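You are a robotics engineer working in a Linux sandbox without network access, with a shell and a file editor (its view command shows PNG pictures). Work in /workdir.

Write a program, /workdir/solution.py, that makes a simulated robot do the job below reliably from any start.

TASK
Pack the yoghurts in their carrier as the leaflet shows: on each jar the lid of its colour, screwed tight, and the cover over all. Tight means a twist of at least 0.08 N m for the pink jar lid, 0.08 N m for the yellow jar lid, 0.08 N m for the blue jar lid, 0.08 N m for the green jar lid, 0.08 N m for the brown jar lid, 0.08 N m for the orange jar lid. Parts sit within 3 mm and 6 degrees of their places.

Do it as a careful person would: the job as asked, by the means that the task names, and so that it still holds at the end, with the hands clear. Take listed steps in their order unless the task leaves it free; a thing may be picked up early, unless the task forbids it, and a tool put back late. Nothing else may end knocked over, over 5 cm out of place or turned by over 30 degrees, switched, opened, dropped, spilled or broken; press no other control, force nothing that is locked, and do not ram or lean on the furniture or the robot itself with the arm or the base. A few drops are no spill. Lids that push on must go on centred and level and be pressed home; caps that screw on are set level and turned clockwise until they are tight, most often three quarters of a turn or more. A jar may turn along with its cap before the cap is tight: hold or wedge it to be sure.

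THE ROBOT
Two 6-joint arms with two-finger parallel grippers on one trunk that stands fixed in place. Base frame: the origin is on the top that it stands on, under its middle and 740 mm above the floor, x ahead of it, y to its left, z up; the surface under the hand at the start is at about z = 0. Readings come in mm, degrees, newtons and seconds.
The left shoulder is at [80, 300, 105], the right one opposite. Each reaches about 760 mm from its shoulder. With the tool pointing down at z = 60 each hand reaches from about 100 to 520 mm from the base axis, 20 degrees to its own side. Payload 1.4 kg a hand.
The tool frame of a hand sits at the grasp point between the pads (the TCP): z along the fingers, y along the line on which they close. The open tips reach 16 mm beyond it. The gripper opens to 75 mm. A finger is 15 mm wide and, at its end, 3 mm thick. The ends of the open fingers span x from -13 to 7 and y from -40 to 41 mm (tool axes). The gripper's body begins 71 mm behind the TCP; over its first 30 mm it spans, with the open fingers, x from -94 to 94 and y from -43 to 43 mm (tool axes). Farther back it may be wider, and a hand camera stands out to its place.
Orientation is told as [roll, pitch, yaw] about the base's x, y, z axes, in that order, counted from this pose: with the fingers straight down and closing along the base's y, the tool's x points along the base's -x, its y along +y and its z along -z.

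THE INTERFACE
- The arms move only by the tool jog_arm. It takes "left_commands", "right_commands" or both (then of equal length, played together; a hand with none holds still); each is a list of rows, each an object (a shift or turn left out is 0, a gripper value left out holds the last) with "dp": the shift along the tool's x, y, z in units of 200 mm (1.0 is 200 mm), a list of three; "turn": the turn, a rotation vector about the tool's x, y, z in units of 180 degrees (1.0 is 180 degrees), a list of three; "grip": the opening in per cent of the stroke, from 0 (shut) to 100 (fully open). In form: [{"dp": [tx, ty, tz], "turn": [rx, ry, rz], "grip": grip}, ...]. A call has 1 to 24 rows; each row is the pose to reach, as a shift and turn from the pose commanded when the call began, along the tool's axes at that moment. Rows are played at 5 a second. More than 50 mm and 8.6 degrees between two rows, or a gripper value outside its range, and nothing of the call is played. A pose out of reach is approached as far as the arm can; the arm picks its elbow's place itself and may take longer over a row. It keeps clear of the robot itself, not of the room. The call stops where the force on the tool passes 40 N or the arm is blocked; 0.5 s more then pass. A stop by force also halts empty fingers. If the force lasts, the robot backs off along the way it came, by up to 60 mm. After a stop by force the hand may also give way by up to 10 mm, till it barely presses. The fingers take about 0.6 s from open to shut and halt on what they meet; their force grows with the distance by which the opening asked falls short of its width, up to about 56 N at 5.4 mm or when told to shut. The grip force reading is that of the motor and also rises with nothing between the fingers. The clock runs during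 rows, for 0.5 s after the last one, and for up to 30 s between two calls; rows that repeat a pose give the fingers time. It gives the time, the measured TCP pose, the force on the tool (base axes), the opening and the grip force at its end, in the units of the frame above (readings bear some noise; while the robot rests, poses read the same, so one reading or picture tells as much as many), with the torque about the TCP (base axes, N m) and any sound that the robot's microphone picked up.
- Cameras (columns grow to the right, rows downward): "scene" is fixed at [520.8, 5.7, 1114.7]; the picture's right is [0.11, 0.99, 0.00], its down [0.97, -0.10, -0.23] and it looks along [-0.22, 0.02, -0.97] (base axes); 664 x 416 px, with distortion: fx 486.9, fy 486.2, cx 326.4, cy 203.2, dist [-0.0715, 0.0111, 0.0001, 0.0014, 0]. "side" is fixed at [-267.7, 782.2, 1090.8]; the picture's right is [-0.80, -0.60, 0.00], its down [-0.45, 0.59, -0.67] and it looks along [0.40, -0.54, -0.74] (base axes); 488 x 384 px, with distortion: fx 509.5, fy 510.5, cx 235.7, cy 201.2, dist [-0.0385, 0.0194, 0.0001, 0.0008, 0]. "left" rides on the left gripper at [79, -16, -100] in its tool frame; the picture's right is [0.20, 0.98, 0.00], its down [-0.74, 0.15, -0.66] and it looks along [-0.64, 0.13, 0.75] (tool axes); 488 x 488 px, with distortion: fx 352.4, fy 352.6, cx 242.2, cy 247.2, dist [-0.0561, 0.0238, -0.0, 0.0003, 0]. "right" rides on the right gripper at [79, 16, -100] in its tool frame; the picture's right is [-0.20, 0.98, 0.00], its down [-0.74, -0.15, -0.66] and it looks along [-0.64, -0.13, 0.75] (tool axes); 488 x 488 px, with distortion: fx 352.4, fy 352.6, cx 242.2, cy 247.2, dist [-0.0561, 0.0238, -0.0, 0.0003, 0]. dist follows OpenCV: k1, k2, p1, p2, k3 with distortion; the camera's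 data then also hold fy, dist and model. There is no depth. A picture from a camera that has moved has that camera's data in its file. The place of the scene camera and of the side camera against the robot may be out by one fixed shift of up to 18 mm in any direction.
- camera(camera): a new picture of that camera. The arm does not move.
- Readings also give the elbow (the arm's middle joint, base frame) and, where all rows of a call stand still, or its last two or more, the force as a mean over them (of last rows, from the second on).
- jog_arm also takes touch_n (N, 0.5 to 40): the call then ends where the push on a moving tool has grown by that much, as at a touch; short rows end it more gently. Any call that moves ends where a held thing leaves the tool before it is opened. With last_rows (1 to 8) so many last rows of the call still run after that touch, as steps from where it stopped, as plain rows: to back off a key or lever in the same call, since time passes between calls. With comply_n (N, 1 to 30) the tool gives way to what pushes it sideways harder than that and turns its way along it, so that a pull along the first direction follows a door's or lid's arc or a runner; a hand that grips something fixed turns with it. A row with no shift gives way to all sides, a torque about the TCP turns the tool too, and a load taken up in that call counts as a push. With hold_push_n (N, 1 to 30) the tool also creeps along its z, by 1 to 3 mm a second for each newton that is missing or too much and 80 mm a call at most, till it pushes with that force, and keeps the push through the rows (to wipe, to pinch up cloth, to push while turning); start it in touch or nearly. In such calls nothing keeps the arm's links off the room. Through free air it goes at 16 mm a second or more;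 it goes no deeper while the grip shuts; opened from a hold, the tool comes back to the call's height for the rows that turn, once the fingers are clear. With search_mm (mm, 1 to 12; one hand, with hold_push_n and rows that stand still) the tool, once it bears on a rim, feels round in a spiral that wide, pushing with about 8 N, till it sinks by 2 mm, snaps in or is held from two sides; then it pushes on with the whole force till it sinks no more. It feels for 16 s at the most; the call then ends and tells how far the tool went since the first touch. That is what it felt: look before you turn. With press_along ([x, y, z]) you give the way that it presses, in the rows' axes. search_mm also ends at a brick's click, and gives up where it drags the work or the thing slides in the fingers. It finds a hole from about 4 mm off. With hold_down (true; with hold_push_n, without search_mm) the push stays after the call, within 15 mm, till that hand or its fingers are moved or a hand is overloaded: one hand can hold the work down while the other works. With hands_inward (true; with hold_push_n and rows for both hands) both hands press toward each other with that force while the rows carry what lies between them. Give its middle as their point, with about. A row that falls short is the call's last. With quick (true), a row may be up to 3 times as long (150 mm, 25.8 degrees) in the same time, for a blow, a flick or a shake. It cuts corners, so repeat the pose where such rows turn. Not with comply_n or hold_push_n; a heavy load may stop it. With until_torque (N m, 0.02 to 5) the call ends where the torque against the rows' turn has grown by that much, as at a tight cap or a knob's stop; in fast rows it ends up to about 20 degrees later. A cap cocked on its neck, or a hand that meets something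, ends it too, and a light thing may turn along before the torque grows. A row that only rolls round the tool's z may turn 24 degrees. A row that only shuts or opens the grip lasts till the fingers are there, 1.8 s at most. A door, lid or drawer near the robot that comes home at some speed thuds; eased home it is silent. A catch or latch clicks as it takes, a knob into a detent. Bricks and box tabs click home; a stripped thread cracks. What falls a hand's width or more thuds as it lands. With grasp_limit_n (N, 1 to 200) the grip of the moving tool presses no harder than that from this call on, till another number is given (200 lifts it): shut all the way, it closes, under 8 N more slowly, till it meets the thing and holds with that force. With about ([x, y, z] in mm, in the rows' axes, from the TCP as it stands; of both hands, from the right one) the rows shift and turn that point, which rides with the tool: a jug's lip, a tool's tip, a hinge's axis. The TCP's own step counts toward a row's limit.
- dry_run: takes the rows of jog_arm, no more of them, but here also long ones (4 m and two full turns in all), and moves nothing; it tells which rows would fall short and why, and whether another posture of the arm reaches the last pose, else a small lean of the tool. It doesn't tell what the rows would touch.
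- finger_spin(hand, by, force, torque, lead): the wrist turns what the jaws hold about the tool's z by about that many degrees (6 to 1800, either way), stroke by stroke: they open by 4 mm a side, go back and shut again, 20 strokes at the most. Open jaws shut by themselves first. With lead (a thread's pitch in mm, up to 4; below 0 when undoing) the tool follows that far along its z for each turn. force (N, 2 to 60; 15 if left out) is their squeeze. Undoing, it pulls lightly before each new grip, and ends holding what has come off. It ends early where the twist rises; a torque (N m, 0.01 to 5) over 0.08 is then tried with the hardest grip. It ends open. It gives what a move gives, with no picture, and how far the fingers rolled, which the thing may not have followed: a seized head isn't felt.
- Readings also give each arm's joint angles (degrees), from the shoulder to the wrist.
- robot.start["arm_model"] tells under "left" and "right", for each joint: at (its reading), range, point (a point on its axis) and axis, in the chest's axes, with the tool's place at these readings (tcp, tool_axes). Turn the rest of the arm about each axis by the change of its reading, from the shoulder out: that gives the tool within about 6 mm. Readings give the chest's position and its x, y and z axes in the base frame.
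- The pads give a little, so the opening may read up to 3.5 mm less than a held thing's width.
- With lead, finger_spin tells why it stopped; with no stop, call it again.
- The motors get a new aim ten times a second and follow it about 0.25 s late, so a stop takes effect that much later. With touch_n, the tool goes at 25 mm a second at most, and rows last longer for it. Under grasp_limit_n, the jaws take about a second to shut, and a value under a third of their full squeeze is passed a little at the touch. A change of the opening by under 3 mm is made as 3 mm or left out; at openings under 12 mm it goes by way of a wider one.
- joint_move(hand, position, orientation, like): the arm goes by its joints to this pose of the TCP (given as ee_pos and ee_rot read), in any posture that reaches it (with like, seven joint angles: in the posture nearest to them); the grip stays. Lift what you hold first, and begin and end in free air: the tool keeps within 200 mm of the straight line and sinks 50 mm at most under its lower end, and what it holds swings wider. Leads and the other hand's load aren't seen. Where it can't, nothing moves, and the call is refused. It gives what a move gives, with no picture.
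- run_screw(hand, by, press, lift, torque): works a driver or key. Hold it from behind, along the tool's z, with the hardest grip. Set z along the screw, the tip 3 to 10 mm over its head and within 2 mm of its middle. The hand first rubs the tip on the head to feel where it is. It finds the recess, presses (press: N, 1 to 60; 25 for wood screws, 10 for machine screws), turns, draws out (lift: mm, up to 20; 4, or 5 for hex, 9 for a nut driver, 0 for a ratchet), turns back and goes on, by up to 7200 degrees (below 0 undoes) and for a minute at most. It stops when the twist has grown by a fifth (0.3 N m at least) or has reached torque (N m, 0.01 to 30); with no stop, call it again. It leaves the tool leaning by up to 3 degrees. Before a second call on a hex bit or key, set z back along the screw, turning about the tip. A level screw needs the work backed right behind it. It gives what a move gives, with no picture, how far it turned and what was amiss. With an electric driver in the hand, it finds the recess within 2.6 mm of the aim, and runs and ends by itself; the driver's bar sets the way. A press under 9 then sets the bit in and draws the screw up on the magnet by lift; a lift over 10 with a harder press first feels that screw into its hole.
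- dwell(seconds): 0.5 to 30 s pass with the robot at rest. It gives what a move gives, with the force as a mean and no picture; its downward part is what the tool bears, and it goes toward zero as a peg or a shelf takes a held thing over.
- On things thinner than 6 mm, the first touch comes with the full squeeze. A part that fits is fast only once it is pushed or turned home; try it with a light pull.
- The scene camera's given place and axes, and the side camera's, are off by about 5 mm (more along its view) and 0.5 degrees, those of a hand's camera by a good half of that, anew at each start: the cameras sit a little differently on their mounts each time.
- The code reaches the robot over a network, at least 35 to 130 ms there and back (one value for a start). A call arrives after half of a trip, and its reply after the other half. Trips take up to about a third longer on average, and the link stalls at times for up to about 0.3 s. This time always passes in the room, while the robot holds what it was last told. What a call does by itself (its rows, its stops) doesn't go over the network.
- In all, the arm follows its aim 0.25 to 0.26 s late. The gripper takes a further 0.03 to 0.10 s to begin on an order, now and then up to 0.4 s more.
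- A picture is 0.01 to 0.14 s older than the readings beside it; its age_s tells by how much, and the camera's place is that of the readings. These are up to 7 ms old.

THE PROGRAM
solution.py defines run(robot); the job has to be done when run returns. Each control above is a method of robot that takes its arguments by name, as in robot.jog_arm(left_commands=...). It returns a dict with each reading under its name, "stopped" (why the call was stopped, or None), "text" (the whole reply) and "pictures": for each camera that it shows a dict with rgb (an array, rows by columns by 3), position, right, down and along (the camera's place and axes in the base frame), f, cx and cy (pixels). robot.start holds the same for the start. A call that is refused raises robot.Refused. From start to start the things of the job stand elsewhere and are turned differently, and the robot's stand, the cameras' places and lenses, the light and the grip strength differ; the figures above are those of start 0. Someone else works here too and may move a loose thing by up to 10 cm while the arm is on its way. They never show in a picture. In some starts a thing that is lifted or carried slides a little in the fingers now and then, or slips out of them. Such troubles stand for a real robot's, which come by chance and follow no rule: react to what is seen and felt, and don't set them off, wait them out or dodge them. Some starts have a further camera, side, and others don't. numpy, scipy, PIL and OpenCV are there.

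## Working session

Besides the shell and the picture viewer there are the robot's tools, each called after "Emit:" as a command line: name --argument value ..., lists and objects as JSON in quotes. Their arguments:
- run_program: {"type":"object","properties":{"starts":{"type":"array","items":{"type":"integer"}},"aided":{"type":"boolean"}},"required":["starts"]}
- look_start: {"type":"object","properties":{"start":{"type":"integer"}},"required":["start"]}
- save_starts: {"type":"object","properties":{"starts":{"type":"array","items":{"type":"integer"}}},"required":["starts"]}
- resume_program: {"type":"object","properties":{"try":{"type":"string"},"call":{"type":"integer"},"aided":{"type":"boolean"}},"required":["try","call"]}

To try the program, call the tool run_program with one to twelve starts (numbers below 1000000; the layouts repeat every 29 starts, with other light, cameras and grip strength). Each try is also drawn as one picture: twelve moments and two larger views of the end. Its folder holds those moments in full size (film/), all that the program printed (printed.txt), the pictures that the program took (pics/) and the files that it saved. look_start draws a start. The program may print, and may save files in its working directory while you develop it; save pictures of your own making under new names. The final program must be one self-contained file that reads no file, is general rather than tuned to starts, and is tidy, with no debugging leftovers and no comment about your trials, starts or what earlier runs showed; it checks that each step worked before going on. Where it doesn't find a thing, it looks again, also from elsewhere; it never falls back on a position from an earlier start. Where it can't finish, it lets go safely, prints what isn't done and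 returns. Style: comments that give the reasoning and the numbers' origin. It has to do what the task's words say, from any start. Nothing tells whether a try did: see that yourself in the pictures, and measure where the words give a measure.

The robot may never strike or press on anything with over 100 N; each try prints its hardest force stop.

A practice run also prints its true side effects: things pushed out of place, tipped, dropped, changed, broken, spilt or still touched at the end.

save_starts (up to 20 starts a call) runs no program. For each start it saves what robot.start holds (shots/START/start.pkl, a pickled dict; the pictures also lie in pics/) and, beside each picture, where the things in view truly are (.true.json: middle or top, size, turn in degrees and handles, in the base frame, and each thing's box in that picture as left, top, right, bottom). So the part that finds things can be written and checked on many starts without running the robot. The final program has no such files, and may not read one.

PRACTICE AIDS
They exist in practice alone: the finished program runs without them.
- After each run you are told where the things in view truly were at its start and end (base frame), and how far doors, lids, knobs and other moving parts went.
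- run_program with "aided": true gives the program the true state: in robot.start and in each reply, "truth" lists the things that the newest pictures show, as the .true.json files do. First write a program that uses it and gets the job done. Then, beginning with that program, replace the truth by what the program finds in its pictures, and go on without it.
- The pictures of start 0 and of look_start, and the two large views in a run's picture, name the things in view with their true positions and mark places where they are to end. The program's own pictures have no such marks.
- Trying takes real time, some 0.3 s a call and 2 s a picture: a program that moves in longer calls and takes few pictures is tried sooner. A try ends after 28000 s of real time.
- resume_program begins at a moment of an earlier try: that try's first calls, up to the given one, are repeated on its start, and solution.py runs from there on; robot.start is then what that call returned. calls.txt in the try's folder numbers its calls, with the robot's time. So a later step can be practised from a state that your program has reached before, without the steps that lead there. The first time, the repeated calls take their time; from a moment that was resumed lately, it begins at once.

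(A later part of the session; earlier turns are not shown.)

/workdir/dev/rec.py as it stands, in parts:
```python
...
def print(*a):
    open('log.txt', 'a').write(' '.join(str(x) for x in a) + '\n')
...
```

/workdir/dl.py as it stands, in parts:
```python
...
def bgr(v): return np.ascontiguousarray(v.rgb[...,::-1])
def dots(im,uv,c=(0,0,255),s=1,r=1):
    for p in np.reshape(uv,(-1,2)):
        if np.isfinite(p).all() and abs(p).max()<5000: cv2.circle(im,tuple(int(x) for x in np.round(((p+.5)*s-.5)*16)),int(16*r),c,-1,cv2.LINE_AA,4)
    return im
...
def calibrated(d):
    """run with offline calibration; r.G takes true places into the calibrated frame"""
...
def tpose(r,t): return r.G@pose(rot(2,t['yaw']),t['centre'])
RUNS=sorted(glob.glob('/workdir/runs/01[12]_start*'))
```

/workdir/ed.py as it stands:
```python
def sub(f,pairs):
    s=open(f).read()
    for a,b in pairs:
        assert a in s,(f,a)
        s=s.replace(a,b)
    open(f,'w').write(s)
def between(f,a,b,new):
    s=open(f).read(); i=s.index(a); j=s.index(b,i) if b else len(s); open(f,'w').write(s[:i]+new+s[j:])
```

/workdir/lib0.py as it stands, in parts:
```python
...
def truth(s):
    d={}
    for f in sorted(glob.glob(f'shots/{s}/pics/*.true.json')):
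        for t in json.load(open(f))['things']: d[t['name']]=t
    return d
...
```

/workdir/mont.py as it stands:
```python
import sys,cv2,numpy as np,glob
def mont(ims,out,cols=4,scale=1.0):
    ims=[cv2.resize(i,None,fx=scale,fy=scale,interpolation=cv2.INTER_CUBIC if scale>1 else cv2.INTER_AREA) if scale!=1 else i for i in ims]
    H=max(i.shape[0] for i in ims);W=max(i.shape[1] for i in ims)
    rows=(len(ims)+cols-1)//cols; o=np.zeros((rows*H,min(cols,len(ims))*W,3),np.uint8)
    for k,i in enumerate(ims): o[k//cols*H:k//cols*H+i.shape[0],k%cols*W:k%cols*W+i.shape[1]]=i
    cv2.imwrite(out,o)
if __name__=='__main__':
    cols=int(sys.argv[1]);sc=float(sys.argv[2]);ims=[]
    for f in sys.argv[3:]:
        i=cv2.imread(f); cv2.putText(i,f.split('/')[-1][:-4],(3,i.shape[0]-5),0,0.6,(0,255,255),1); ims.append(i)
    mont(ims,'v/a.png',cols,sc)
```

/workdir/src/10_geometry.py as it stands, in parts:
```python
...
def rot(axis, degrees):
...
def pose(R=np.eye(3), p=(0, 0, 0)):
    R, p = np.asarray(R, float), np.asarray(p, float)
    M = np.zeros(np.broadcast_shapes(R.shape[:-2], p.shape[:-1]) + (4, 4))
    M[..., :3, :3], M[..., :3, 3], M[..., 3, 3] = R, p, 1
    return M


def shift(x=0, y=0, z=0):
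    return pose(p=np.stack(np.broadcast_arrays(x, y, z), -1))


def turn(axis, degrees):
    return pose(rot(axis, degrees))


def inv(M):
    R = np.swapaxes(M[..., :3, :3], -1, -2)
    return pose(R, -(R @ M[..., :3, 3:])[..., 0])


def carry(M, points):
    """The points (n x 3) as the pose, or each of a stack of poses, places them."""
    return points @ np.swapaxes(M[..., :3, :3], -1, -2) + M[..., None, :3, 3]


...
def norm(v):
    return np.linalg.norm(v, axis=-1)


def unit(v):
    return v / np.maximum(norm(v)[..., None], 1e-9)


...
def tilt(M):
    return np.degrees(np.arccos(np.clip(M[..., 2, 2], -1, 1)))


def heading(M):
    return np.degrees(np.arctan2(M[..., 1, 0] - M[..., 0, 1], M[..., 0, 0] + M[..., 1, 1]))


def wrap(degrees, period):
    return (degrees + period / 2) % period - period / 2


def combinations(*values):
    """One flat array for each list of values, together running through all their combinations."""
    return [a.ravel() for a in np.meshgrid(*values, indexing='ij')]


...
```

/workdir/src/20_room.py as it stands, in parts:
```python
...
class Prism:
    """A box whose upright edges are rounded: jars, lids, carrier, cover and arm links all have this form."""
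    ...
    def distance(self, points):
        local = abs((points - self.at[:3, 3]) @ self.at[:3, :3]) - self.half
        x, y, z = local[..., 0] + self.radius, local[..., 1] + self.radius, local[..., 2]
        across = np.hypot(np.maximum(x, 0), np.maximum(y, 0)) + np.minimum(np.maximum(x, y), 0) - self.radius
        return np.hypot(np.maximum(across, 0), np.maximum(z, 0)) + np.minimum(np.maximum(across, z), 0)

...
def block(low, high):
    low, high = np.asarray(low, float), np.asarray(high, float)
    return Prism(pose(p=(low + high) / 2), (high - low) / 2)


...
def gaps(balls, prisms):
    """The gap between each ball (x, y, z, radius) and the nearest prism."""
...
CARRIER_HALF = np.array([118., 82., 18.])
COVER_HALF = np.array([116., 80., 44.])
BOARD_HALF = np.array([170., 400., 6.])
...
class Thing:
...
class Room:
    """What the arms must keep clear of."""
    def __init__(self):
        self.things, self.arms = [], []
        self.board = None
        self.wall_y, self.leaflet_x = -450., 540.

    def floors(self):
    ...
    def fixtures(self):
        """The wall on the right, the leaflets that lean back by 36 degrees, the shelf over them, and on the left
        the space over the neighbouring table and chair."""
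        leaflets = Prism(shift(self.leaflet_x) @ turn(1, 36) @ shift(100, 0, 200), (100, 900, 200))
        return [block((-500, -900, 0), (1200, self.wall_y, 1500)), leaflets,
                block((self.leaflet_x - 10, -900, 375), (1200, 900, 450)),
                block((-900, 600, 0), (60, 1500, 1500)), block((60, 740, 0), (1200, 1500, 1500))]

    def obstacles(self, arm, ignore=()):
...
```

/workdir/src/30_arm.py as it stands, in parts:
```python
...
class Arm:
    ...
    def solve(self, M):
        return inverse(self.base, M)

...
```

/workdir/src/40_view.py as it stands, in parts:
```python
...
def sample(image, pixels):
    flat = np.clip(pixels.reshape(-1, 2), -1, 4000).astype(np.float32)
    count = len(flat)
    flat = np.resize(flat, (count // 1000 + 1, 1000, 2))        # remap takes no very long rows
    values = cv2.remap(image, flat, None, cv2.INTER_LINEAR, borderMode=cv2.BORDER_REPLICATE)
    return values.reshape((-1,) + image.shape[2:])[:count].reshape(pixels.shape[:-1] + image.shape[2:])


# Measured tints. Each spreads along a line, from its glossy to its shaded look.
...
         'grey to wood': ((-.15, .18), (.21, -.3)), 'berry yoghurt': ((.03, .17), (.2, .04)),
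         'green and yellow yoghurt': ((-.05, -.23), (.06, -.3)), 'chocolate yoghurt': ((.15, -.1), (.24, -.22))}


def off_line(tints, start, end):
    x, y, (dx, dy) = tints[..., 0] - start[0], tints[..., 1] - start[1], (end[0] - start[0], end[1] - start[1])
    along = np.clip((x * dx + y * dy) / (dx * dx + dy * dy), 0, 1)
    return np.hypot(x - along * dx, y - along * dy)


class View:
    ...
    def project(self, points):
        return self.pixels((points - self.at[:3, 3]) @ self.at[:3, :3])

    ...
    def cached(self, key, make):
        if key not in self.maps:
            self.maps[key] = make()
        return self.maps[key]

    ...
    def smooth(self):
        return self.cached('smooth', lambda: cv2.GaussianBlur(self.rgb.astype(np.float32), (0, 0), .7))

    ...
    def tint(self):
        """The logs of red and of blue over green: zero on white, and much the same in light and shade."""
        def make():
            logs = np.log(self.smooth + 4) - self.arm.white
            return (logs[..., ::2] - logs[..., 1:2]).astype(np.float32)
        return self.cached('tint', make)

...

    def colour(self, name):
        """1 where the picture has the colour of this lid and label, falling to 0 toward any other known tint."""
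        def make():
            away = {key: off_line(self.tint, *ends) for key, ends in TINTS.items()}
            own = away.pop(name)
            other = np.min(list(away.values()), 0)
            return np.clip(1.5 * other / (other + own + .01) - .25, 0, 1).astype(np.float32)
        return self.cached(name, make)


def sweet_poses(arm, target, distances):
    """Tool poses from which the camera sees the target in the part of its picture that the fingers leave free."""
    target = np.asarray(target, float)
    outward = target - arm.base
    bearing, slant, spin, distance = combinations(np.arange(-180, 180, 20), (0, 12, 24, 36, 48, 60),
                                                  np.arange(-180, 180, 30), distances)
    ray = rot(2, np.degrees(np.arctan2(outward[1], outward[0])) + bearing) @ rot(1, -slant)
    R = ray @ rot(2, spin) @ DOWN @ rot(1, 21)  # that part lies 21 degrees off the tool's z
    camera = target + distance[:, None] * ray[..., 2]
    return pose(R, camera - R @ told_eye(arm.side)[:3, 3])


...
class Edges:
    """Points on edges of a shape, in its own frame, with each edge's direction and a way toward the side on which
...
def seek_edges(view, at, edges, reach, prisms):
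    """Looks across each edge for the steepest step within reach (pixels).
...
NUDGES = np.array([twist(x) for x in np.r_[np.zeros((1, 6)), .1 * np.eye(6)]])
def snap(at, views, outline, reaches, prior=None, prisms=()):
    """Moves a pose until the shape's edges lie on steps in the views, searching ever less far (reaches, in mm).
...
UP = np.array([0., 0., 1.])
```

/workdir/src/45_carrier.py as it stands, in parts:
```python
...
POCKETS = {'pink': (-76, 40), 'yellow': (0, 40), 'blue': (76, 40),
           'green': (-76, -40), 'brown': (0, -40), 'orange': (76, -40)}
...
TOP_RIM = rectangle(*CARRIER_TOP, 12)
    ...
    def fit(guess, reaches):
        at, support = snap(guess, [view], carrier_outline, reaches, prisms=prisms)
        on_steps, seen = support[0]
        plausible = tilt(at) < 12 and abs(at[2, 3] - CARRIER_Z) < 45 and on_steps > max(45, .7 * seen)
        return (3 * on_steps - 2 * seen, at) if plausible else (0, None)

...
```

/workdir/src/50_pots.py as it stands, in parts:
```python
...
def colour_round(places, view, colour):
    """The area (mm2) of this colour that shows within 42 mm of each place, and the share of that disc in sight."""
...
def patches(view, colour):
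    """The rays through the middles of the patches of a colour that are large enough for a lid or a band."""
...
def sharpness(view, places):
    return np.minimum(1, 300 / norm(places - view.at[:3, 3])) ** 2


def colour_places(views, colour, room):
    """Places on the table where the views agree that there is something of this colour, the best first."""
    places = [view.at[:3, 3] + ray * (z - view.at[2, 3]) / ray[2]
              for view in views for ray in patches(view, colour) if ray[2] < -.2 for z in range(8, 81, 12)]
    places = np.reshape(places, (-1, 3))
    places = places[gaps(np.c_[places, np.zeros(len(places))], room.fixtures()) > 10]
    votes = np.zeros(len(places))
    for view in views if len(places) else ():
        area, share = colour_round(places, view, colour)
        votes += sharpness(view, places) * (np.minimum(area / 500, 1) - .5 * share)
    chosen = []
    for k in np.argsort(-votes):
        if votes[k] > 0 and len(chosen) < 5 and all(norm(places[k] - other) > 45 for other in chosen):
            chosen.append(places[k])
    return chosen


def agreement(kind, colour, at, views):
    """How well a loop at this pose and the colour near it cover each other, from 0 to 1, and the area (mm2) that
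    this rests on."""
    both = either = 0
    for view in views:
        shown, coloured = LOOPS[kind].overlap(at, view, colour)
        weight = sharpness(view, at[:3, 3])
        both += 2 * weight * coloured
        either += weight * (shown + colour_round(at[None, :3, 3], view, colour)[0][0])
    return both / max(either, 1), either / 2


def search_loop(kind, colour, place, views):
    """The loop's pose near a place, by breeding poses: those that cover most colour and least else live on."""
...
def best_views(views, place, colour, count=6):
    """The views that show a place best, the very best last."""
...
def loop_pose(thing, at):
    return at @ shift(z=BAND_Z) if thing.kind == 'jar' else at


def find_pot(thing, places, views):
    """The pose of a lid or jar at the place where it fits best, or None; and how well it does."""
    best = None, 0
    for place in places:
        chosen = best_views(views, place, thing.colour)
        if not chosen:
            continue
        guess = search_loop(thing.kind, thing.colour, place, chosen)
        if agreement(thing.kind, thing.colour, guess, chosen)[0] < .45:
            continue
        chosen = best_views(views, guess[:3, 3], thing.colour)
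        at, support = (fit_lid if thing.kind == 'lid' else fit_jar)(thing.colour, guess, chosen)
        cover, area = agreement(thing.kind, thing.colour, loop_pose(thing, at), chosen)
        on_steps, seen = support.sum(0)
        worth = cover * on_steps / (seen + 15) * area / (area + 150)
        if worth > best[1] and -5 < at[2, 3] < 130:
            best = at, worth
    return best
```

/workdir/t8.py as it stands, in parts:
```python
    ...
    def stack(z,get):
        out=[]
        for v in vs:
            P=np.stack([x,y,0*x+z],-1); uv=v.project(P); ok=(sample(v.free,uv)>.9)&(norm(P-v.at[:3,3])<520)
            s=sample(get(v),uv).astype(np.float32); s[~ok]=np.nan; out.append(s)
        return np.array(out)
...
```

View /workdir/v/a.png

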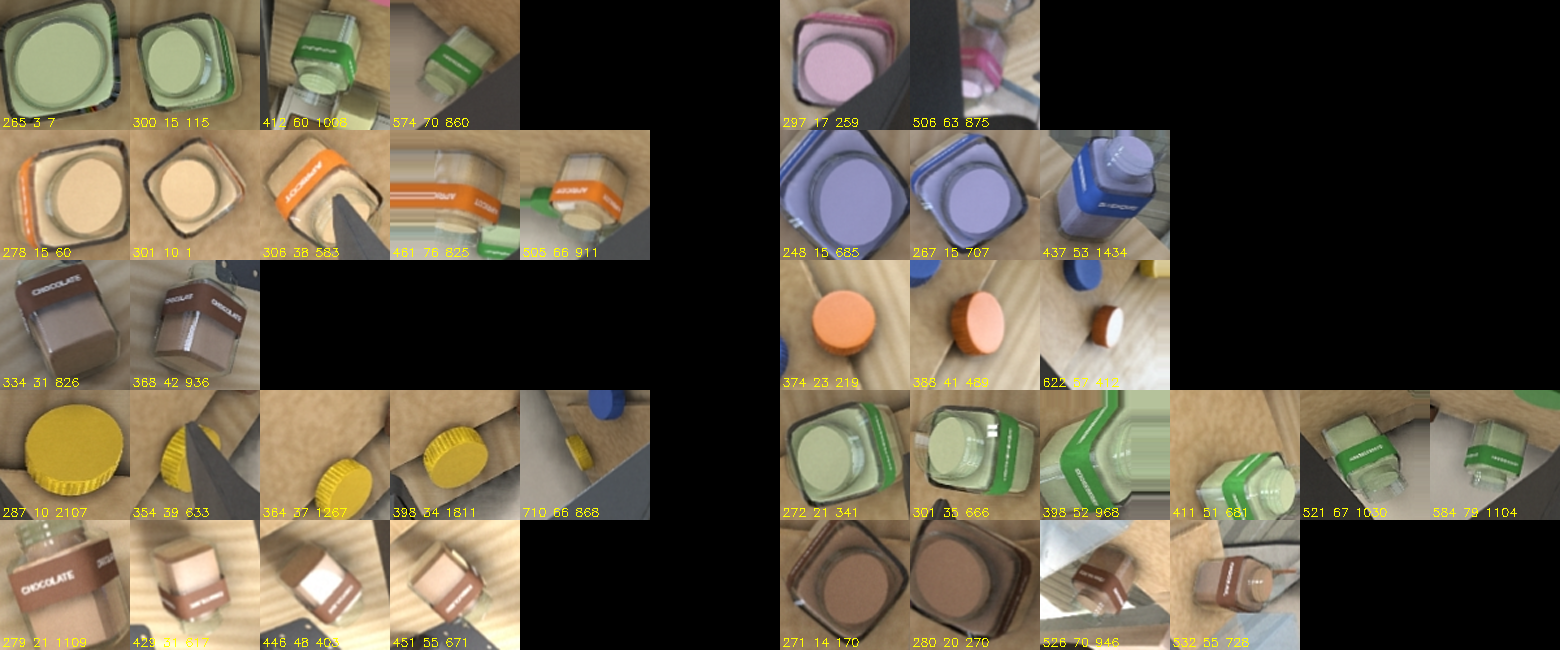

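```bash
cd /workdir && python3 - <<'EOF'
from ed import *
between('src/40_view.py','    def colour(self, name):','def sweet_poses','''    def colour(self, name):
        """1 where the picture has the colour of this lid and label, falling to 0 toward any other known tint."""
        def make():
            away = {key: off_line(self.tint, *ends) for key, ends in TINTS.items()}
            # Orange under a sheen has the tint of brown, but brown is darker than most of a picture.
            bright = np.log((self.smooth[..., 0] + 4) / np.percentile(self.smooth[::4, ::4, 0] + 4, 75))
            away['brown'] += .6 * np.maximum(bright + .2, 0)
            away['orange'] = np.minimum(away['orange'], away.pop('sheen') + .6 * np.maximum(-bright, 0))
            first, second = np.sort(list(away.values()), 0)[:2]
            maps = {}
            for key in POCKETS:
                other = np.where(away[key] > first, first, second)
                maps[key] = np.clip(1.5 * other / (other + away[key] + .01) - .25, 0, 1).astype(np.float32)
            return maps
        return self.cached('colours', make)[name]


''')
between('src/40_view.py',"TINTS = {","def off_line",'''TINTS = {'pink': ((.45, .22), (.68, .3)), 'yellow': ((.06, -.6), (.2, -1.5)), 'blue': ((-.16, .42), (-.47, .7)),
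         'green': ((-.4, -.5), (-.7, -.72)), 'brown': ((.3, -.13), (.44, -.38)), 'orange': ((.42, -.55), (.66, -1.15)),
         'sheen': ((.33, -.17), (.45, -.5)), 'grey to wood': ((-.15, .18), (.21, -.3)),
         'berry yoghurts': ((.03, .17), (.2, .04)), 'green and yellow yoghurt': ((-.05, -.23), (.06, -.3)),
         'chocolate yoghurt': ((.15, -.1), (.24, -.22))}


''')
between('src/50_pots.py','def colour_places(','def agreement(','''def colour_places(views, colour, room, known):
    """Yields places on the table where the views show this colour, the most agreed on first.

    Patches in line with a place that was yielded, or with one of the known things (which may grow), are spent."""
    rays = [(view.at[:3, 3], ray) for view in views for ray in patches(view, colour) if ray[2] < -.2]
    eyes, rays = np.reshape(rays, (-1, 2, 3)).transpose(1, 0, 2)
    patch, z = combinations(np.arange(len(rays)), np.arange(8, 81, 12))
    places = eyes[patch] + rays[patch] * ((z - eyes[patch, 2]) / rays[patch, 2])[:, None]
    votes = np.where(room.on_table(places), 0, -np.inf)
    for view in views if len(places) else ():
        area, share = colour_round(places, view, colour)
        votes += sharpness(view, places) * (np.minimum(area / 400, 1) - .3 * share)
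    for _ in range(5):
        for thing in known():
            votes[(norm(np.cross(thing.at[:3, 3] - eyes, rays)) < 38)[patch]] = -np.inf
        if votes.max(initial=0) <= .1:
            return
        place = places[np.argmax(votes)]
        yield place
        votes[(norm(np.cross(place - eyes, rays)) < 28)[patch]] = -np.inf


''')
between('src/50_pots.py','def find_pot(',None,'''def merit(thing, at, support, views):
    """From 0 to 1; true fits reach 0.4 to 0.9, and a lid's shape on a jar or a jar's on a lid mostly under 0.3."""
    cover, area = agreement(thing.kind, thing.colour, loop_pose(thing, at), views)
    on_steps, seen = support.sum(0)
    return cover * on_steps / (seen + 15) * area / (area + 150) * (-5 < at[2, 3] < 140)


def find_pot(thing, place, views):
    """The merit and the pose of a lid or jar near a place."""
    chosen = best_views(views, place, thing.colour)
    guess = search_loop(thing.kind, thing.colour, place, chosen) if chosen else None
    if guess is None or agreement(thing.kind, thing.colour, guess, chosen)[0] < .45:
        return 0, None
    chosen = best_views(views, guess[:3, 3], thing.colour)
    at, support = (fit_lid if thing.kind == 'lid' else fit_jar)(thing.colour, guess, chosen)
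    return merit(thing, at, support, chosen), at
''')
sub('src/20_room.py',[('''        self.wall_y, self.leaflet_x = -450., 540.
''','''        self.wall = shift(y=-450)               # until they are seen, these are taken to be nearer than ever
        self.leaflets = [shift(540, y) for y in (-230, 230)]
'''),
('''        leaflets = Prism(shift(self.leaflet_x) @ turn(1, 36) @ shift(100, 0, 200), (100, 900, 200))
        return [block((-500, -900, 0), (1200, self.wall_y, 1500)), leaflets,
                block((self.leaflet_x - 10, -900, 375), (1200, 900, 450)),
                block((-900, 600, 0), (60, 1500, 1500)), block((60, 740, 0), (1200, 1500, 1500))]
''','''        leaflets = [Prism(foot @ turn(1, 36) @ shift(100, 0, 150), (100, 260, 250)) for foot in self.leaflets]
        return leaflets + [Prism(self.wall @ shift(0, -300, 500), (900, 300, 900)),
                           block((min(foot[0, 3] for foot in self.leaflets) - 10, -900, 375), (1200, 900, 450)),
                           block((-900, 600, 0), (60, 1500, 1500)), block((60, 740, 0), (1200, 1500, 1500))]

    def on_table(self, places):
        """Which places lie over the table and far enough from the wall and the leaflets to be a thing's middle."""
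        free = gaps(np.c_[places, np.zeros(len(places))], self.fixtures()) > 8 if len(places) else True
        return free & (places[:, 0] > -60) & (places[:, 1] < 520)
''')])
EOF
cat > src/55_table.py <<'EOF'


# ---------------------------------------------------------------- seeing the board, the leaflets, the wall and the cover

class Mosaic:
    """A level grid over the table, on which all views are laid over each other."""

    def __init__(self, z, cell):
        self.corner, self.cell = np.array([60., -600.]), cell
        x, y = np.meshgrid(np.arange(60, 720, cell), np.arange(-600, 600, cell), indexing='ij')
        self.points = np.stack([x, y, np.full_like(x, z)], -1)

    def layers(self, views, image):
        """For each view its image on the grid, NaN where it shows nothing."""
        layers = []
        for view in views:
            pixels = view.project(self.points)
            shows = (sample(view.free, pixels) > .9) & (norm(self.points - view.at[:3, 3]) < 560)
            layers.append(np.where(shows, sample(image(view), pixels), np.nan))
        return np.array(layers, np.float32)

    def read(self, values, points):
        return sample(values, (points[..., 1::-1] - self.corner[::-1]) / self.cell)


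def quantile(layers, share):
    """The quantile of the layers that show each cell."""
    count = np.isfinite(layers).sum(0)
    return np.take_along_axis(np.sort(layers, 0), (np.maximum(count - 1, 0) * share + .5).astype(int)[None], 0)[0]


def see_board(views):
    """Cork and table have one colour, but the board's rim is a line on which all views agree."""
    mosaic = Mosaic(2 * BOARD_HALF[2], 2.5)
    layers = mosaic.layers(views, lambda view: view.lightness)
    slopes = [np.nan_to_num(np.minimum(abs(quantile(np.gradient(layers, axis=k), .5)), .15)) for k in (1, 2)]
    offsets, fits = np.arange(-130, 131.), []
    for yaw in np.arange(-10, 10.1, .5):
        frame, score, middle = shift(370, 0, BOARD_HALF[2]) @ turn(2, yaw), 0, np.zeros(3)
        for k in 0, 1:
            points = np.zeros((2, len(offsets), 100, 3))
            points[..., k] = (offsets + [[-BOARD_HALF[k]], [BOARD_HALF[k]]])[..., None]
            points[..., 1 - k] = np.linspace(-.9, .9, 100) * BOARD_HALF[1 - k]
            lines = np.sqrt(mosaic.read(slopes[k], carry(frame, points)).mean(2)).sum(0)        # both rims must show
            score, middle[k] = score + lines.max(), offsets[lines.argmax()]
        fits.append((score, frame @ shift(*middle)))
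    return max(fits, key=lambda fit: fit[0])[1]


def see_fixtures(views, board):
    """The feet of the two leaflets and of the wall: lines beyond the board at which the wood ends."""
    mosaic = Mosaic(0, 2.5)
    blueness = np.clip(quantile(mosaic.layers(views, lambda view: view.blueness), .3), -.35, -.1)

    def foot(start, outward, half, most_yaw):
        gone, yaw = combinations(np.arange(0, 170, 2), np.arange(-most_yaw, most_yaw + .1))
        frames = pose(rot(2, yaw), start + gone[:, None] * outward)
        line = np.outer(np.linspace(-half, half, 60), np.cross(UP, outward))
        steps = sum(np.sign(d) * mosaic.read(blueness, carry(frames, line + d * outward)) for d in (-15, -4, 4, 15))
        return frames[np.argmax(np.nan_to_num(steps).mean(1))]

    x, y = board[:2, 3]
    ahead, right = np.array([1., 0, 0]), np.array([0., -1, 0])
    return ([foot(np.array([x + BOARD_HALF[0], y + side, 0]), ahead, 190, 6) for side in (-220, 220)],
            foot(np.array([x, y - BOARD_HALF[1], 0]), right, 200, 3))


# The cover is a clear blue box, 68 mm high, with a white bar on top. Its pose lies in the middle of the whole.
COVER_BODY = Prism(shift(z=-10), (116, 80, 34))
COVER_BAR = Prism(shift(z=34), (30, 8, 10))


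def box_silhouette(box, at, view, spacing):
    """Points on the edges of a box that bound it in the view, their directions, and the way to its middle."""
    camera, parts = carry(inv(at @ box.at), view.at[None, :3, 3])[0], []
    for axis, first, second in itertools.product(range(3), (-1, 1), (-1, 1)):
        i, j = (axis + 1) % 3, (axis + 2) % 3
        if (first * camera[i] > box.half[i]) != (second * camera[j] > box.half[j]):
            points = np.zeros((max(int(2 * box.half[axis] / spacing), 2), 3))
            points[:, axis] = np.linspace(3 - box.half[axis], box.half[axis] - 3, len(points))
            points[:, i], points[:, j] = first * box.half[i], second * box.half[j]
            parts.append((carry(box.at, points), np.tile(np.eye(3)[axis], (len(points), 1)), -unit(points)))
    return map(np.concatenate, zip(*parts))


def cover_outline(at, view):
    creamy = view.cached('creamy', lambda: view.lightness - 2 * view.blueness)
    return [Edges(*box_silhouette(COVER_BODY, at, view, 7), view.blueness, .03),
            Edges(*box_silhouette(COVER_BAR, at, view, 4), creamy, .06, .7)]


def level_prior(degrees):
    return lambda poses: np.degrees(poses[:, :2, 2]) / degrees


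def fit_cover(guess, views, reaches=(10, 7, 4, 2.5, 1.5), prisms=()):
    """The cover's pose, or None if too little of its outline is there."""
    at, support = snap(guess, views, cover_outline, reaches, level_prior(1.5), prisms)
    on_steps, seen = support.sum(0)
    return at if on_steps > max(25, .5 * seen) else None


def see_cover(views, carrier):
    """At the level of its top the cover is bluish in every view, and what lies round it is not."""
    mosaic = Mosaic(78, 5.)
    blue = (np.clip(quantile(mosaic.layers(views, lambda view: view.blueness), .25), -.3, 0) + .15) / .15
    blue[Prism(carrier, CARRIER_HALF + (0, 0, 60)).distance(mosaic.points) < 0] = -.5
    blue = np.nan_to_num(blue)
    grid = np.stack(np.meshgrid(*[np.arange(-34, 35) * mosaic.cell] * 2, indexing='ij'), -1)
    guesses = []
    for yaw in range(-180, 0, 4):
        outside = (abs(grid @ rot(2, yaw)[:2, :2]) - COVER_HALF[:2]).max(-1)
        match = cv2.filter2D(blue, -1, np.select([outside < -25, outside < 0, outside < 20], [.4, 1, -1.], 0),
                             borderType=cv2.BORDER_CONSTANT)
        middle = mosaic.points.reshape(-1, 3)[match.argmax()]
        guesses.append((match.max(), shift(*middle[:2], 2 * BOARD_HALF[2] + COVER_HALF[2]) @ turn(2, yaw)))
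    guess = max(guesses, key=lambda pair: pair[0])[1]
    shown = [sample(view.free, view.project(carry(guess, TOP_RIM[0]))).mean() * sharpness(view, guess[:3, 3])
             for view in views]
    return fit_cover(guess, [views[k] for k in np.argsort(shown)[-5:]])
EOF
cat > t9.py <<'EOF'
from dl import *
for d in RUNS[int(sys.argv[1]):int(sys.argv[2])]:
    r=calibrated(d); vs=[v for v in r.views if v.tag in('carrier','survey')]; room=Room(); T=vs[-1].truth
    t0=time.time(); room.board=see_board(vs); room.leaflets,room.wall=see_fixtures(vs,room.board); cv=see_cover(vs,r.C)
    def err(at,n,per=90): return f"{(at[:3,3]-tpose(r,T[n])[:3,3]).round().astype(int)} {wrap(heading(at)-T[n]['yaw'],per):.1f}"
    out=f"{d[-2:]} board {err(room.board,'jar board')} leaf {[(int(f[0,3]-T[n]['centre'][0]+96),int(heading(f)),T[n]['yaw']) for f,n in zip(room.leaflets,('carton leaflet','yoghurt leaflet'))]} wall {room.wall[1,3]:.0f} {heading(room.wall):.0f} cover {err(cv,'carrier cover',180) if cv is not None else None} {time.time()-t0:.0f}s"
    for c in POCKETS:
        things=[Thing('lid',c),Thing('jar',c)]; left=[]
        for p in colour_places(vs,c,room,lambda:[t for t in things if t.at is not None]):
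            fits=[]
            for th in things:
                if th.at is None and not any(f[0]>.6 for f in fits): fits.append((*find_pot(th,p,vs),th))
            w,at,th=max(fits,key=lambda f:f[0],default=(0,None,None))
            if w>.35: th.at=at
            else: left.append((p.round().tolist(),round(float(w),2)))
        for th,n in zip(things,('jar lid','yoghurt jar')):
            t=T[f'{c} {n}']
            if th.at is None: out+=f"\n   {th.name} missed {t['centre']}"
            elif norm(th.at[:3,3]-tpose(r,t)[:3,3])>8 or abs(tilt(th.at)-t['tilt'])>7: out+=f"\n   {th.name} err {(th.at[:3,3]-tpose(r,t)[:3,3]).round()} {tilt(th.at):.0f}/{t['tilt']}"
        if left: out+=f'\n   {c} left {left}'
    print(out,f'{time.time()-t0:.0f}s')
EOF
export OMP_NUM_THREADS=1; (python3 t9.py 0 5 > v/o1 &  python3 t9.py 5 11 > v/o2; wait); cat v/o1 v/o2
```

```text
15 board [-1 -1  0] -0.5 leaf [(0, 0, -90.0), (-1, -3, -93.0)] wall -436 0 cover [ 0  1 -4] 0.1 2s
   pink jar err [12.  6. 30.] 101/90
   pink left [([629.0, 121.0, 80.0], 0.0)]
   yellow left [([554.0, -75.0, 80.0], 0.28), ([626.0, 104.0, 80.0], 0.0)]
   blue jar missed [160.0, 139.0, 38.0]
   blue left [([183.0, 148.0, 44.0], 0.24), ([625.0, 76.0, 80.0], 0.0)]
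   green left [([481.0, -358.0, 80.0], 0.13), ([610.0, 116.0, 56.0], 0.0)]
   brown lid err [-2. -2. -8.] 3/0
   brown left [([639.0, 406.0, 68.0], 0.0)]
   orange left [([572.0, -210.0, 80.0], 0.28), ([592.0, -270.0, 80.0], 0.0), ([641.0, -132.0, 80.0], 0.0)] 14s
19 board [0 2 0] -0.5 leaf [(-4, 0, -90.0), (-4, 0, -90.0)] wall -433 0 cover [ 0  2 -6] -0.5 2s
   pink jar err [-7. -9.  7.] 90/90
   pink left [([627.0, 121.0, 80.0], 0.0)]
   yellow left [([612.0, 103.0, 80.0], 0.0)]
   blue left [([627.0, 62.0, 80.0], 0.0), ([32.0, -16.0, 80.0], 0.0)]
   green jar missed [427.0, -364.0, 50.0]
   green left [([410.0, -365.0, 44.0], 0.34), ([613.0, 126.0, 44.0], 0.0), ([441.0, -369.0, 44.0], 0.34)]
   orange left [([519.0, 52.0, 80.0], 0.0), ([642.0, -142.0, 80.0], 0.0), ([626.0, -273.0, 80.0], 0.0)] 12s
23 board [-1  0  0] 0.0 leaf [(-6, 1, -90.0), (-6, 0, -90.0)] wall -481 1 cover [ 3  1 -6] 0.0 2s
   pink jar err [ 0.  1. -2.] 9/0
   pink left [([587.0, 78.0, 80.0], 0.0)]
   yellow left [([587.0, 50.0, 80.0], 0.0)]
   green jar err [ 1. -4. -8.] 21/17
   green left [([572.0, 66.0, 56.0], 0.0)]
   brown left [([548.0, -16.0, 32.0], 0.0), ([584.0, 351.0, 68.0], 0.0)]
   orange jar err [ 9. -4. 15.] 5/52
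   orange left [([590.0, -200.0, 80.0], 0.0), ([580.0, -303.0, 80.0], 0.0), ([570.0, -392.0, 80.0], 0.0)] 10s
11 board [51  0  0] 0.5 leaf [(0, -1, -90.0), (-1, 1, -90.0)] wall -440 -1 cover [-4  1 -6] 0.2 2s
   pink left [([493.0, -22.0, 68.0], 0.33), ([635.0, 109.0, 80.0], 0.0)]
   yellow left [([635.0, 80.0, 80.0], 0.0)]
   blue left [([-19.0, -5.0, 8.0], 0.0), ([632.0, 51.0, 80.0], 0.0)]
   green jar err [  3. -11.  15.] 12/51
   green left [([470.0, -380.0, 80.0], 0.27), ([618.0, 107.0, 56.0], 0.0)]
   brown left [([532.0, -124.0, 68.0], 0.34), ([635.0, 403.0, 68.0], 0.0)]
   orange left [([622.0, -149.0, 80.0], 0.22), ([607.0, -301.0, 80.0], 0.0), ([625.0, -351.0, 68.0], 0.0)] 18s
13 board [-3  0  0] 0.5 leaf [(-2, 0, -90.0), (-4, 1, -90.0)] wall -436 0 cover None 2s
   pink jar err [ 0. -2. 11.] 93/90
   pink left [([146.0, 61.0, 80.0], 0.31), ([634.0, 126.0, 80.0], 0.0)]
   yellow left [([634.0, 110.0, 80.0], 0.0)]
   blue jar missed [238.0, 423.0, 50.0]
   blue left [([218.0, 432.0, 20.0], 0.0), ([259.0, 422.0, 44.0], 0.0)]
   green left [([468.0, -368.0, 8.0], 0.0), ([631.0, 150.0, 68.0], 0.0), ([623.0, 114.0, 56.0], 0.0)]
   brown jar missed [135.0, 165.0, 25.0]
   brown left [([129.0, 137.0, 68.0], 0.31), ([642.0, 394.0, 68.0], 0.0)]
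   orange left [([637.0, -160.0, 80.0], 0.0), ([616.0, -271.0, 80.0], 0.0), ([647.0, -124.0, 80.0], 0.0)] 13s
14 board [-3 -1  0] 0.0 leaf [(-1, 0, -90.0), (-3, 0, -90.0)] wall -437 0 cover [-3  3 -5] 0.2 2s
   pink jar err [-44.  11.   1.] 1/0
   pink left [([260.0, 382.0, 20.0], 0.0), ([624.0, 123.0, 80.0], 0.0)]
   yellow left [([636.0, 106.0, 80.0], 0.0)]
   blue jar err [-2.  1.  0.] 7/0
   green jar missed [495.0, -405.0, 25.0]
   green left [([475.0, -378.0, 80.0], 0.0), ([448.0, -405.0, 68.0], 0.11), ([615.0, 132.0, 68.0], 0.0)]
   brown left [([603.0, -286.0, 68.0], 0.0)]
   orange left [([631.0, -144.0, 80.0], 0.0), ([617.0, -317.0, 80.0], 0.0), ([611.0, -265.0, 80.0], 0.0)] 14s
17 board [-1 -1  0] 0.5 leaf [(0, -1, -90.0), (-2, -1, -90.0)] wall -439 0 cover [-1 -1 -3] -0.3 2s
   pink left [([625.0, 132.0, 80.0], 0.0)]
   yellow left [([623.0, 88.0, 80.0], 0.0)]
   blue jar missed [204.0, 411.0, 50.0]
   blue left [([176.0, 412.0, 56.0], 0.0), ([905.0, 42.0, 8.0], 0.0), ([635.0, 63.0, 80.0], 0.0)]
   green left [([617.0, 139.0, 68.0], 0.0), ([618.0, 110.0, 56.0], 0.0)]
   brown jar missed [272.0, 193.0, 50.0]
   brown left [([261.0, 204.0, 44.0], 0.32)]
   orange lid missed [192.0, -11.0, 16.0]
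   orange left [([642.0, -146.0, 80.0], 0.12), ([649.0, -230.0, 80.0], 0.12), ([638.0, -257.0, 68.0], 0.0), ([620.0, -351.0, 68.0], 0.28)] 15s
22 board [-2  9  0] -0.5 leaf [(2, -1, -90.0), (0, 0, -91.0)] wall -485 0 cover None 2s
   pink left [([476.0, -345.0, 80.0], 0.1), ([496.0, -312.0, 80.0], 0.1), ([510.0, -349.0, 80.0], 0.24)]
   yellow lid missed [270.0, -436.0, 16.0]
   yellow left [([437.0, -217.0, 80.0], 0.24), ([491.0, -310.0, 44.0], 0.17), ([262.0, -394.0, 80.0], 0.2), ([243.0, -422.0, 80.0], 0.14)]
   blue jar missed [157.0, 175.0, 38.0]
   blue left [([141.0, 163.0, 32.0], 0.15), ([177.0, 158.0, 44.0], 0.27), ([154.0, 195.0, 20.0], 0.26), ([199.0, -353.0, 32.0], 0.0)]
   green left [([621.0, 78.0, 56.0], 0.0)]
   brown left [([336.0, -397.0, 68.0], 0.3), ([586.0, -62.0, 20.0], 0.0), ([621.0, -315.0, 68.0], 0.0)]
   orange left [([549.0, -67.0, 68.0], 0.26), ([508.0, -26.0, 80.0], 0.0), ([635.0, -399.0, 56.0], 0.0)] 24s
25 board [-2  2  0] 0.0 leaf [(-3, 0, -90.0), (-3, 0, -90.0)] wall -435 0 cover [-1  0 -6] -0.2 2s
   pink left [([634.0, 125.0, 80.0], 0.0)]
   yellow left [([634.0, 96.0, 80.0], 0.0)]
   blue jar err [-4. -5. 10.] 87/90
   blue left [([908.0, 79.0, 8.0], 0.0), ([634.0, 68.0, 80.0], 0.0)]
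   green jar missed [472.0, -391.0, 44.0]
   green left [([444.0, -359.0, 80.0], 0.0), ([618.0, 125.0, 56.0], 0.0)]
   orange left [([612.0, -309.0, 80.0], 0.0), ([635.0, -135.0, 80.0], 0.0), ([625.0, -358.0, 68.0], 0.0)] 13s
27 board [-1  0  0] 0.0 leaf [(-2, 0, -90.0), (-6, 1, -90.0)] wall -437 1 cover None 2s
   pink left [([637.0, 122.0, 80.0], 0.0)]
   yellow left [([637.0, 94.0, 80.0], 0.0)]
   blue left [([637.0, 66.0, 80.0], 0.0)]
   green left [([429.0, -284.0, 80.0], 0.27), ([620.0, 121.0, 56.0], 0.0)]
   brown left [([486.0, -92.0, 44.0], 0.0), ([244.0, 281.0, 20.0], 0.0), ([556.0, -218.0, 20.0], 0.0)]
   orange left [([645.0, -143.0, 80.0], 0.0), ([597.0, -342.0, 80.0], 0.0), ([641.0, -266.0, 68.0], 0.0)] 14s
t9 board [-1 -1  0] -0.5 leaf [(-1, -1, -90.0), (-3, -1, -90.0)] wall -437 0 cover None 2s
   pink left [([626.0, 133.0, 80.0], 0.0)]
   yellow left [([636.0, 94.0, 80.0], 0.0)]
   blue jar missed [261.0, 162.0, 50.0]
   blue left [([291.0, 156.0, 68.0], 0.33), ([249.0, 148.0, 56.0], 0.3), ([267.0, 185.0, 56.0], 0.34), ([-16.0, -22.0, 80.0], 0.0)]
   green left [([618.0, 126.0, 44.0], 0.0)]
   brown left [([635.0, 398.0, 68.0], 0.0)]
   orange left [([495.0, -141.0, 68.0], 0.28), ([628.0, -256.0, 80.0], 0.0), ([613.0, -353.0, 80.0], 0.0)] 13s
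```

```bash
cd /workdir && cat > t13.py <<'EOF'
from dl import *
ims=[]
for s in (13,22,9,19):
    r=calibrated(glob.glob(f'runs/01[12]_start{s}')[0]); vs=[v for v in r.views if v.tag in('carrier','survey')]
    at=tpose(r,vs[-1].truth['carrier cover'])
    shown=[sample(v.free,v.project(carry(at,TOP_RIM[0]))).mean()*sharpness(v,at[:3,3]) for v in vs]; ch=[vs[k] for k in np.argsort(shown)[-5:]]
    a2,sup=snap(at,ch,cover_outline,(6,4,2.5,1.5),level_prior(1.5)); print(s,(a2-at)[:3,3],sup.ravel())
    for v in ch[-1:]:
        for im in bgr(v),cv2.cvtColor(np.clip(128+v.blueness*250,0,255).astype(np.uint8),8):
            for e in cover_outline(a2,v): dots(im,v.project(carry(a2,e.points)))
            ims.append(im)
mont(ims,'v/a.png',4,.95)
EOF
python3 t13.py
```

```text
13 [-1.68  0.38 -7.48] [ 33.8  40.8  37.   37.   94.6 115.6  93.4 118.6 109.1 127.4]
22 [ 0.61 -1.14 -6.09] [109.6 128.6 109.1 112.6  65.1  81.9  99.6 121.6 103.2 118.6]
9 [-1.01  0.16 -3.71] [ 61.1  83.1  93.7  99.6  59.8  64.   95.6  96.6 103.1 104.1]
19 [-0.37  1.7  -5.97] [ 56.7  63.7  33.6  46.2  98.5 134.6 123.9 124.6 102.  117.4]
```

View /workdir/v/a.png

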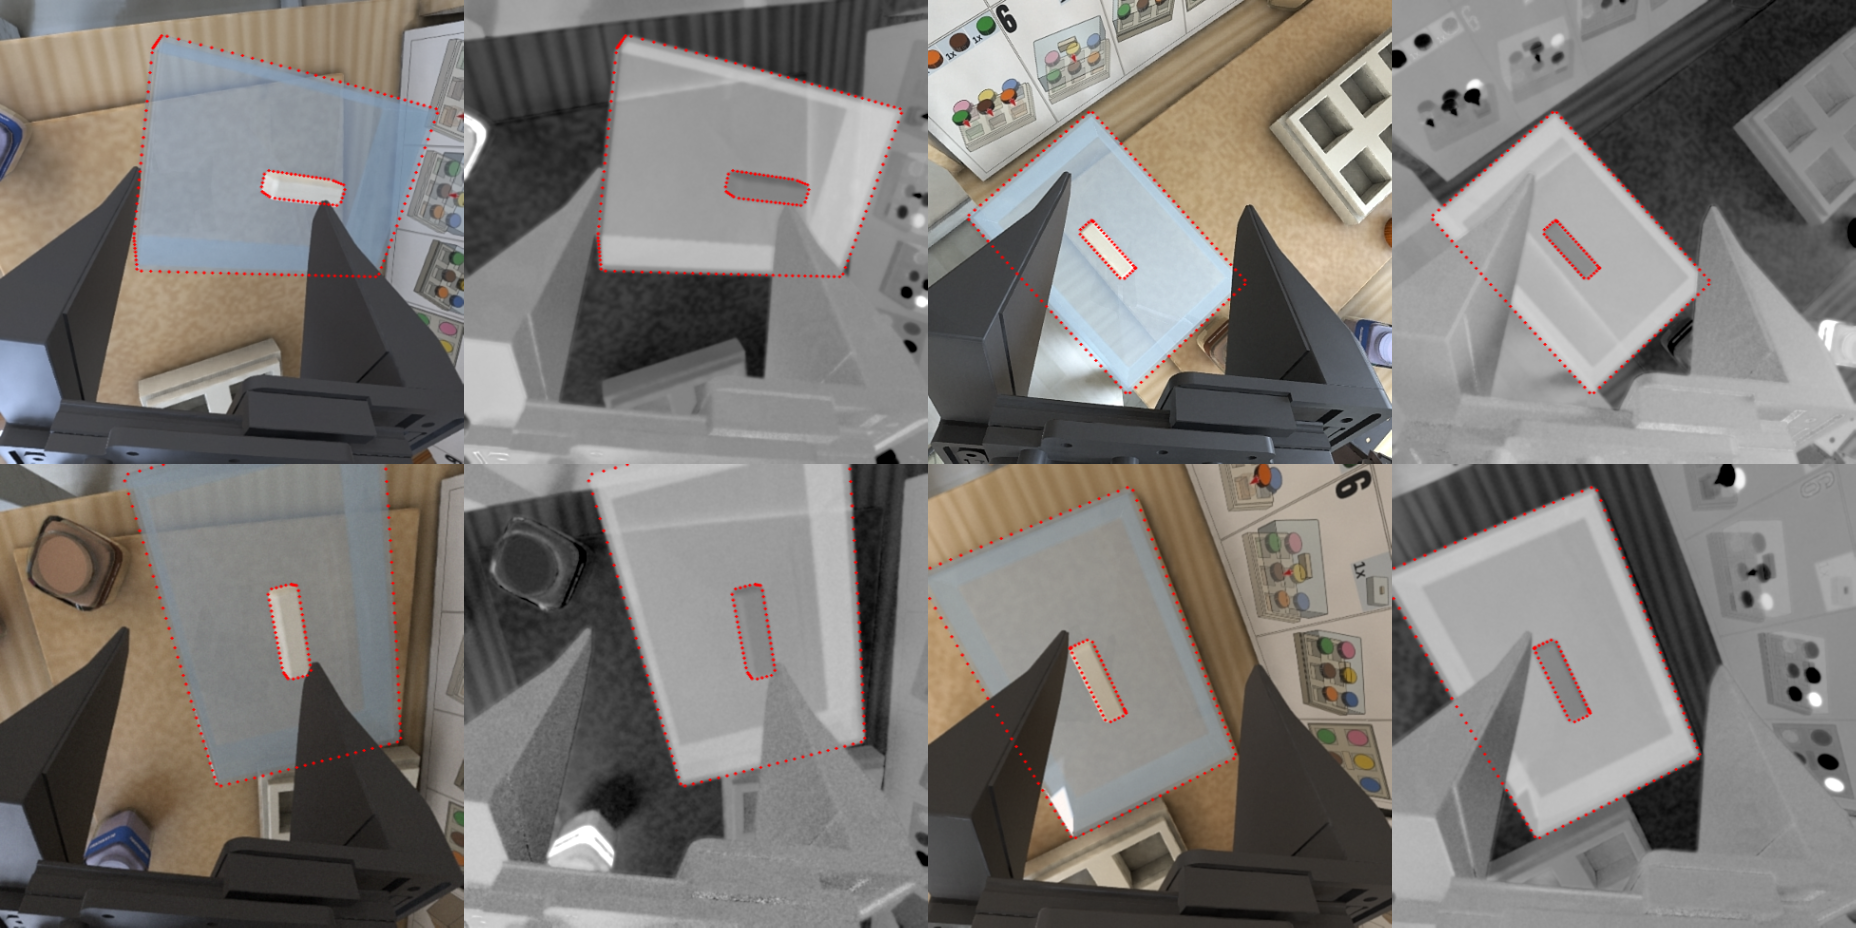

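```bash
cd /workdir && cat > t13.py <<'EOF'
from dl import *
import dl
items=[]; cars=[]
for d in RUNS:
    r=calibrated(d); t=r.truth['carrier cover']; at=tpose(r,t)
    vs=[v for v in r.views if v.tag and v.truth.get(t['name'],{}).get('centre')==t['centre']]
    shown=[sample(v.free,v.project(carry(at,TOP_RIM[0]))).mean()*sharpness(v,at[:3,3]) for v in vs]; ch=[vs[k] for k in np.argsort(shown)[-5:]]
    for v in ch: items.append((v,at))
    cars+=r.sightings
x=np.array([116,80,22,-44,29.5,8,44,23.])
for it in range(4):
    dl.COVER_BODY=Prism(shift(z=(x[2]+x[3])/2),(x[0],x[1],(x[2]-x[3])/2)); dl.COVER_BAR=Prism(shift(z=(x[6]+x[7])/2),(x[4],x[5],(x[6]-x[7])/2))
    H=np.eye(8)*.01; g=np.zeros(8); Z=[]
    for v,at0 in items:
        def prior(P): return np.c_[(P[:,2,3]-at0[2,3])/2.5,P[:,:2,2]*57/.7]
        at,sup=snap(at0,[v],cover_outline,(6,4,2.5,1.5),prior); Z.append(at[2,3]-at0[2,3])
        J=[];R=[]
        for k,(e,box) in enumerate(zip(cover_outline(at,v),(dl.COVER_BODY,dl.COVER_BAR))):
            P,st,n,good=seek_edges(v,at,e,3,()); P,st,n=P[good],st[good],n[good]
            m=lambda at,P:((v.project(carry(at,P))-st)*n).sum(-1)
            r0=m(at,P); j=np.zeros((14,len(P))); j[:6]=(m(at@NUDGES[1:],P)-r0)/.1
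            L=P-box.at[:3,3]
            for a,(ax,sg) in enumerate(((0,0),(1,0),(2,1),(2,-1))):
                on=(abs(abs(L[:,ax])-box.half[ax])<.01)&((sg==0)|(np.sign(L[:,ax])==sg)); Q=P.copy(); Q[on,ax]+=.1*(np.sign(L[on,ax]) if sg==0 else 1); j[6+4*k+a]=(m(at,Q)-r0)/.1
            w=1/np.sqrt(1+r0**2)/1.5; J.append(j*w); R.append(r0*w)
        p=prior(at@NUDGES); j=np.zeros((14,3)); j[:6]=(p[1:]-p[0])/.1; J=np.concatenate(J+[j],1); R=np.concatenate(R+[p[0]])
        A=J@J.T; b=J@R; Ai=np.linalg.inv(A[:6,:6]+1e-3*np.eye(6)); H+=A[6:,6:]-A[6:,:6]@Ai@A[:6,6:]; g+=b[6:]-A[6:,:6]@Ai@b[:6]
    x=x-np.linalg.solve(H,g); print(x,np.median(Z),np.sqrt(np.diag(np.linalg.inv(H))))
ims=[]
for v,m in cars:
    c=inv(m)[:3,3]
    if abs(c[1])>150 and abs(c[0])<110 and c[2]<200 and len(ims)<4:
        a,z=np.meshgrid(np.arange(40,130,.2),np.arange(30,-25,-.2)); sx=np.sign(c[0]); im=sample(bgr(v),v.pixels(carry(m,np.stack([a*sx,0*a+82*np.sign(c[1]),z],-1)))).copy()
        for k in range(-20,30,10): cv2.line(im,(0,int((30-k)/.2)),(30,int((30-k)/.2)),(0,0,255) if k==0 else (0,160,0),1)
        cv2.putText(im,str(c.round()),(40,20),0,.5,(0,0,255),1); ims.append(im)
mont(ims,'v/a.png',4)
EOF
python3 t13.py
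```

```text
[115.59  79.66  19.4  -46.66  29.34   8.29  40.89  21.19] -3.042593069906843 [0.8  0.55 1.53 2.   0.21 0.07 1.39 1.53]
[115.59  79.65  19.24 -46.89  29.33   8.44  40.57  21.34] -0.05867035453219671 [0.8  0.55 1.53 2.   0.21 0.07 1.39 1.52]
[115.61  79.66  19.2  -46.96  29.34   8.5   40.47  21.44] 0.16731887062749706 [0.8  0.55 1.53 2.   0.21 0.07 1.39 1.52]
[115.62  79.67  19.18 -47.    29.34   8.53  40.43  21.49] 0.14936979505075243 [0.8  0.55 1.53 2.   0.21 0.07 1.39 1.52]
```

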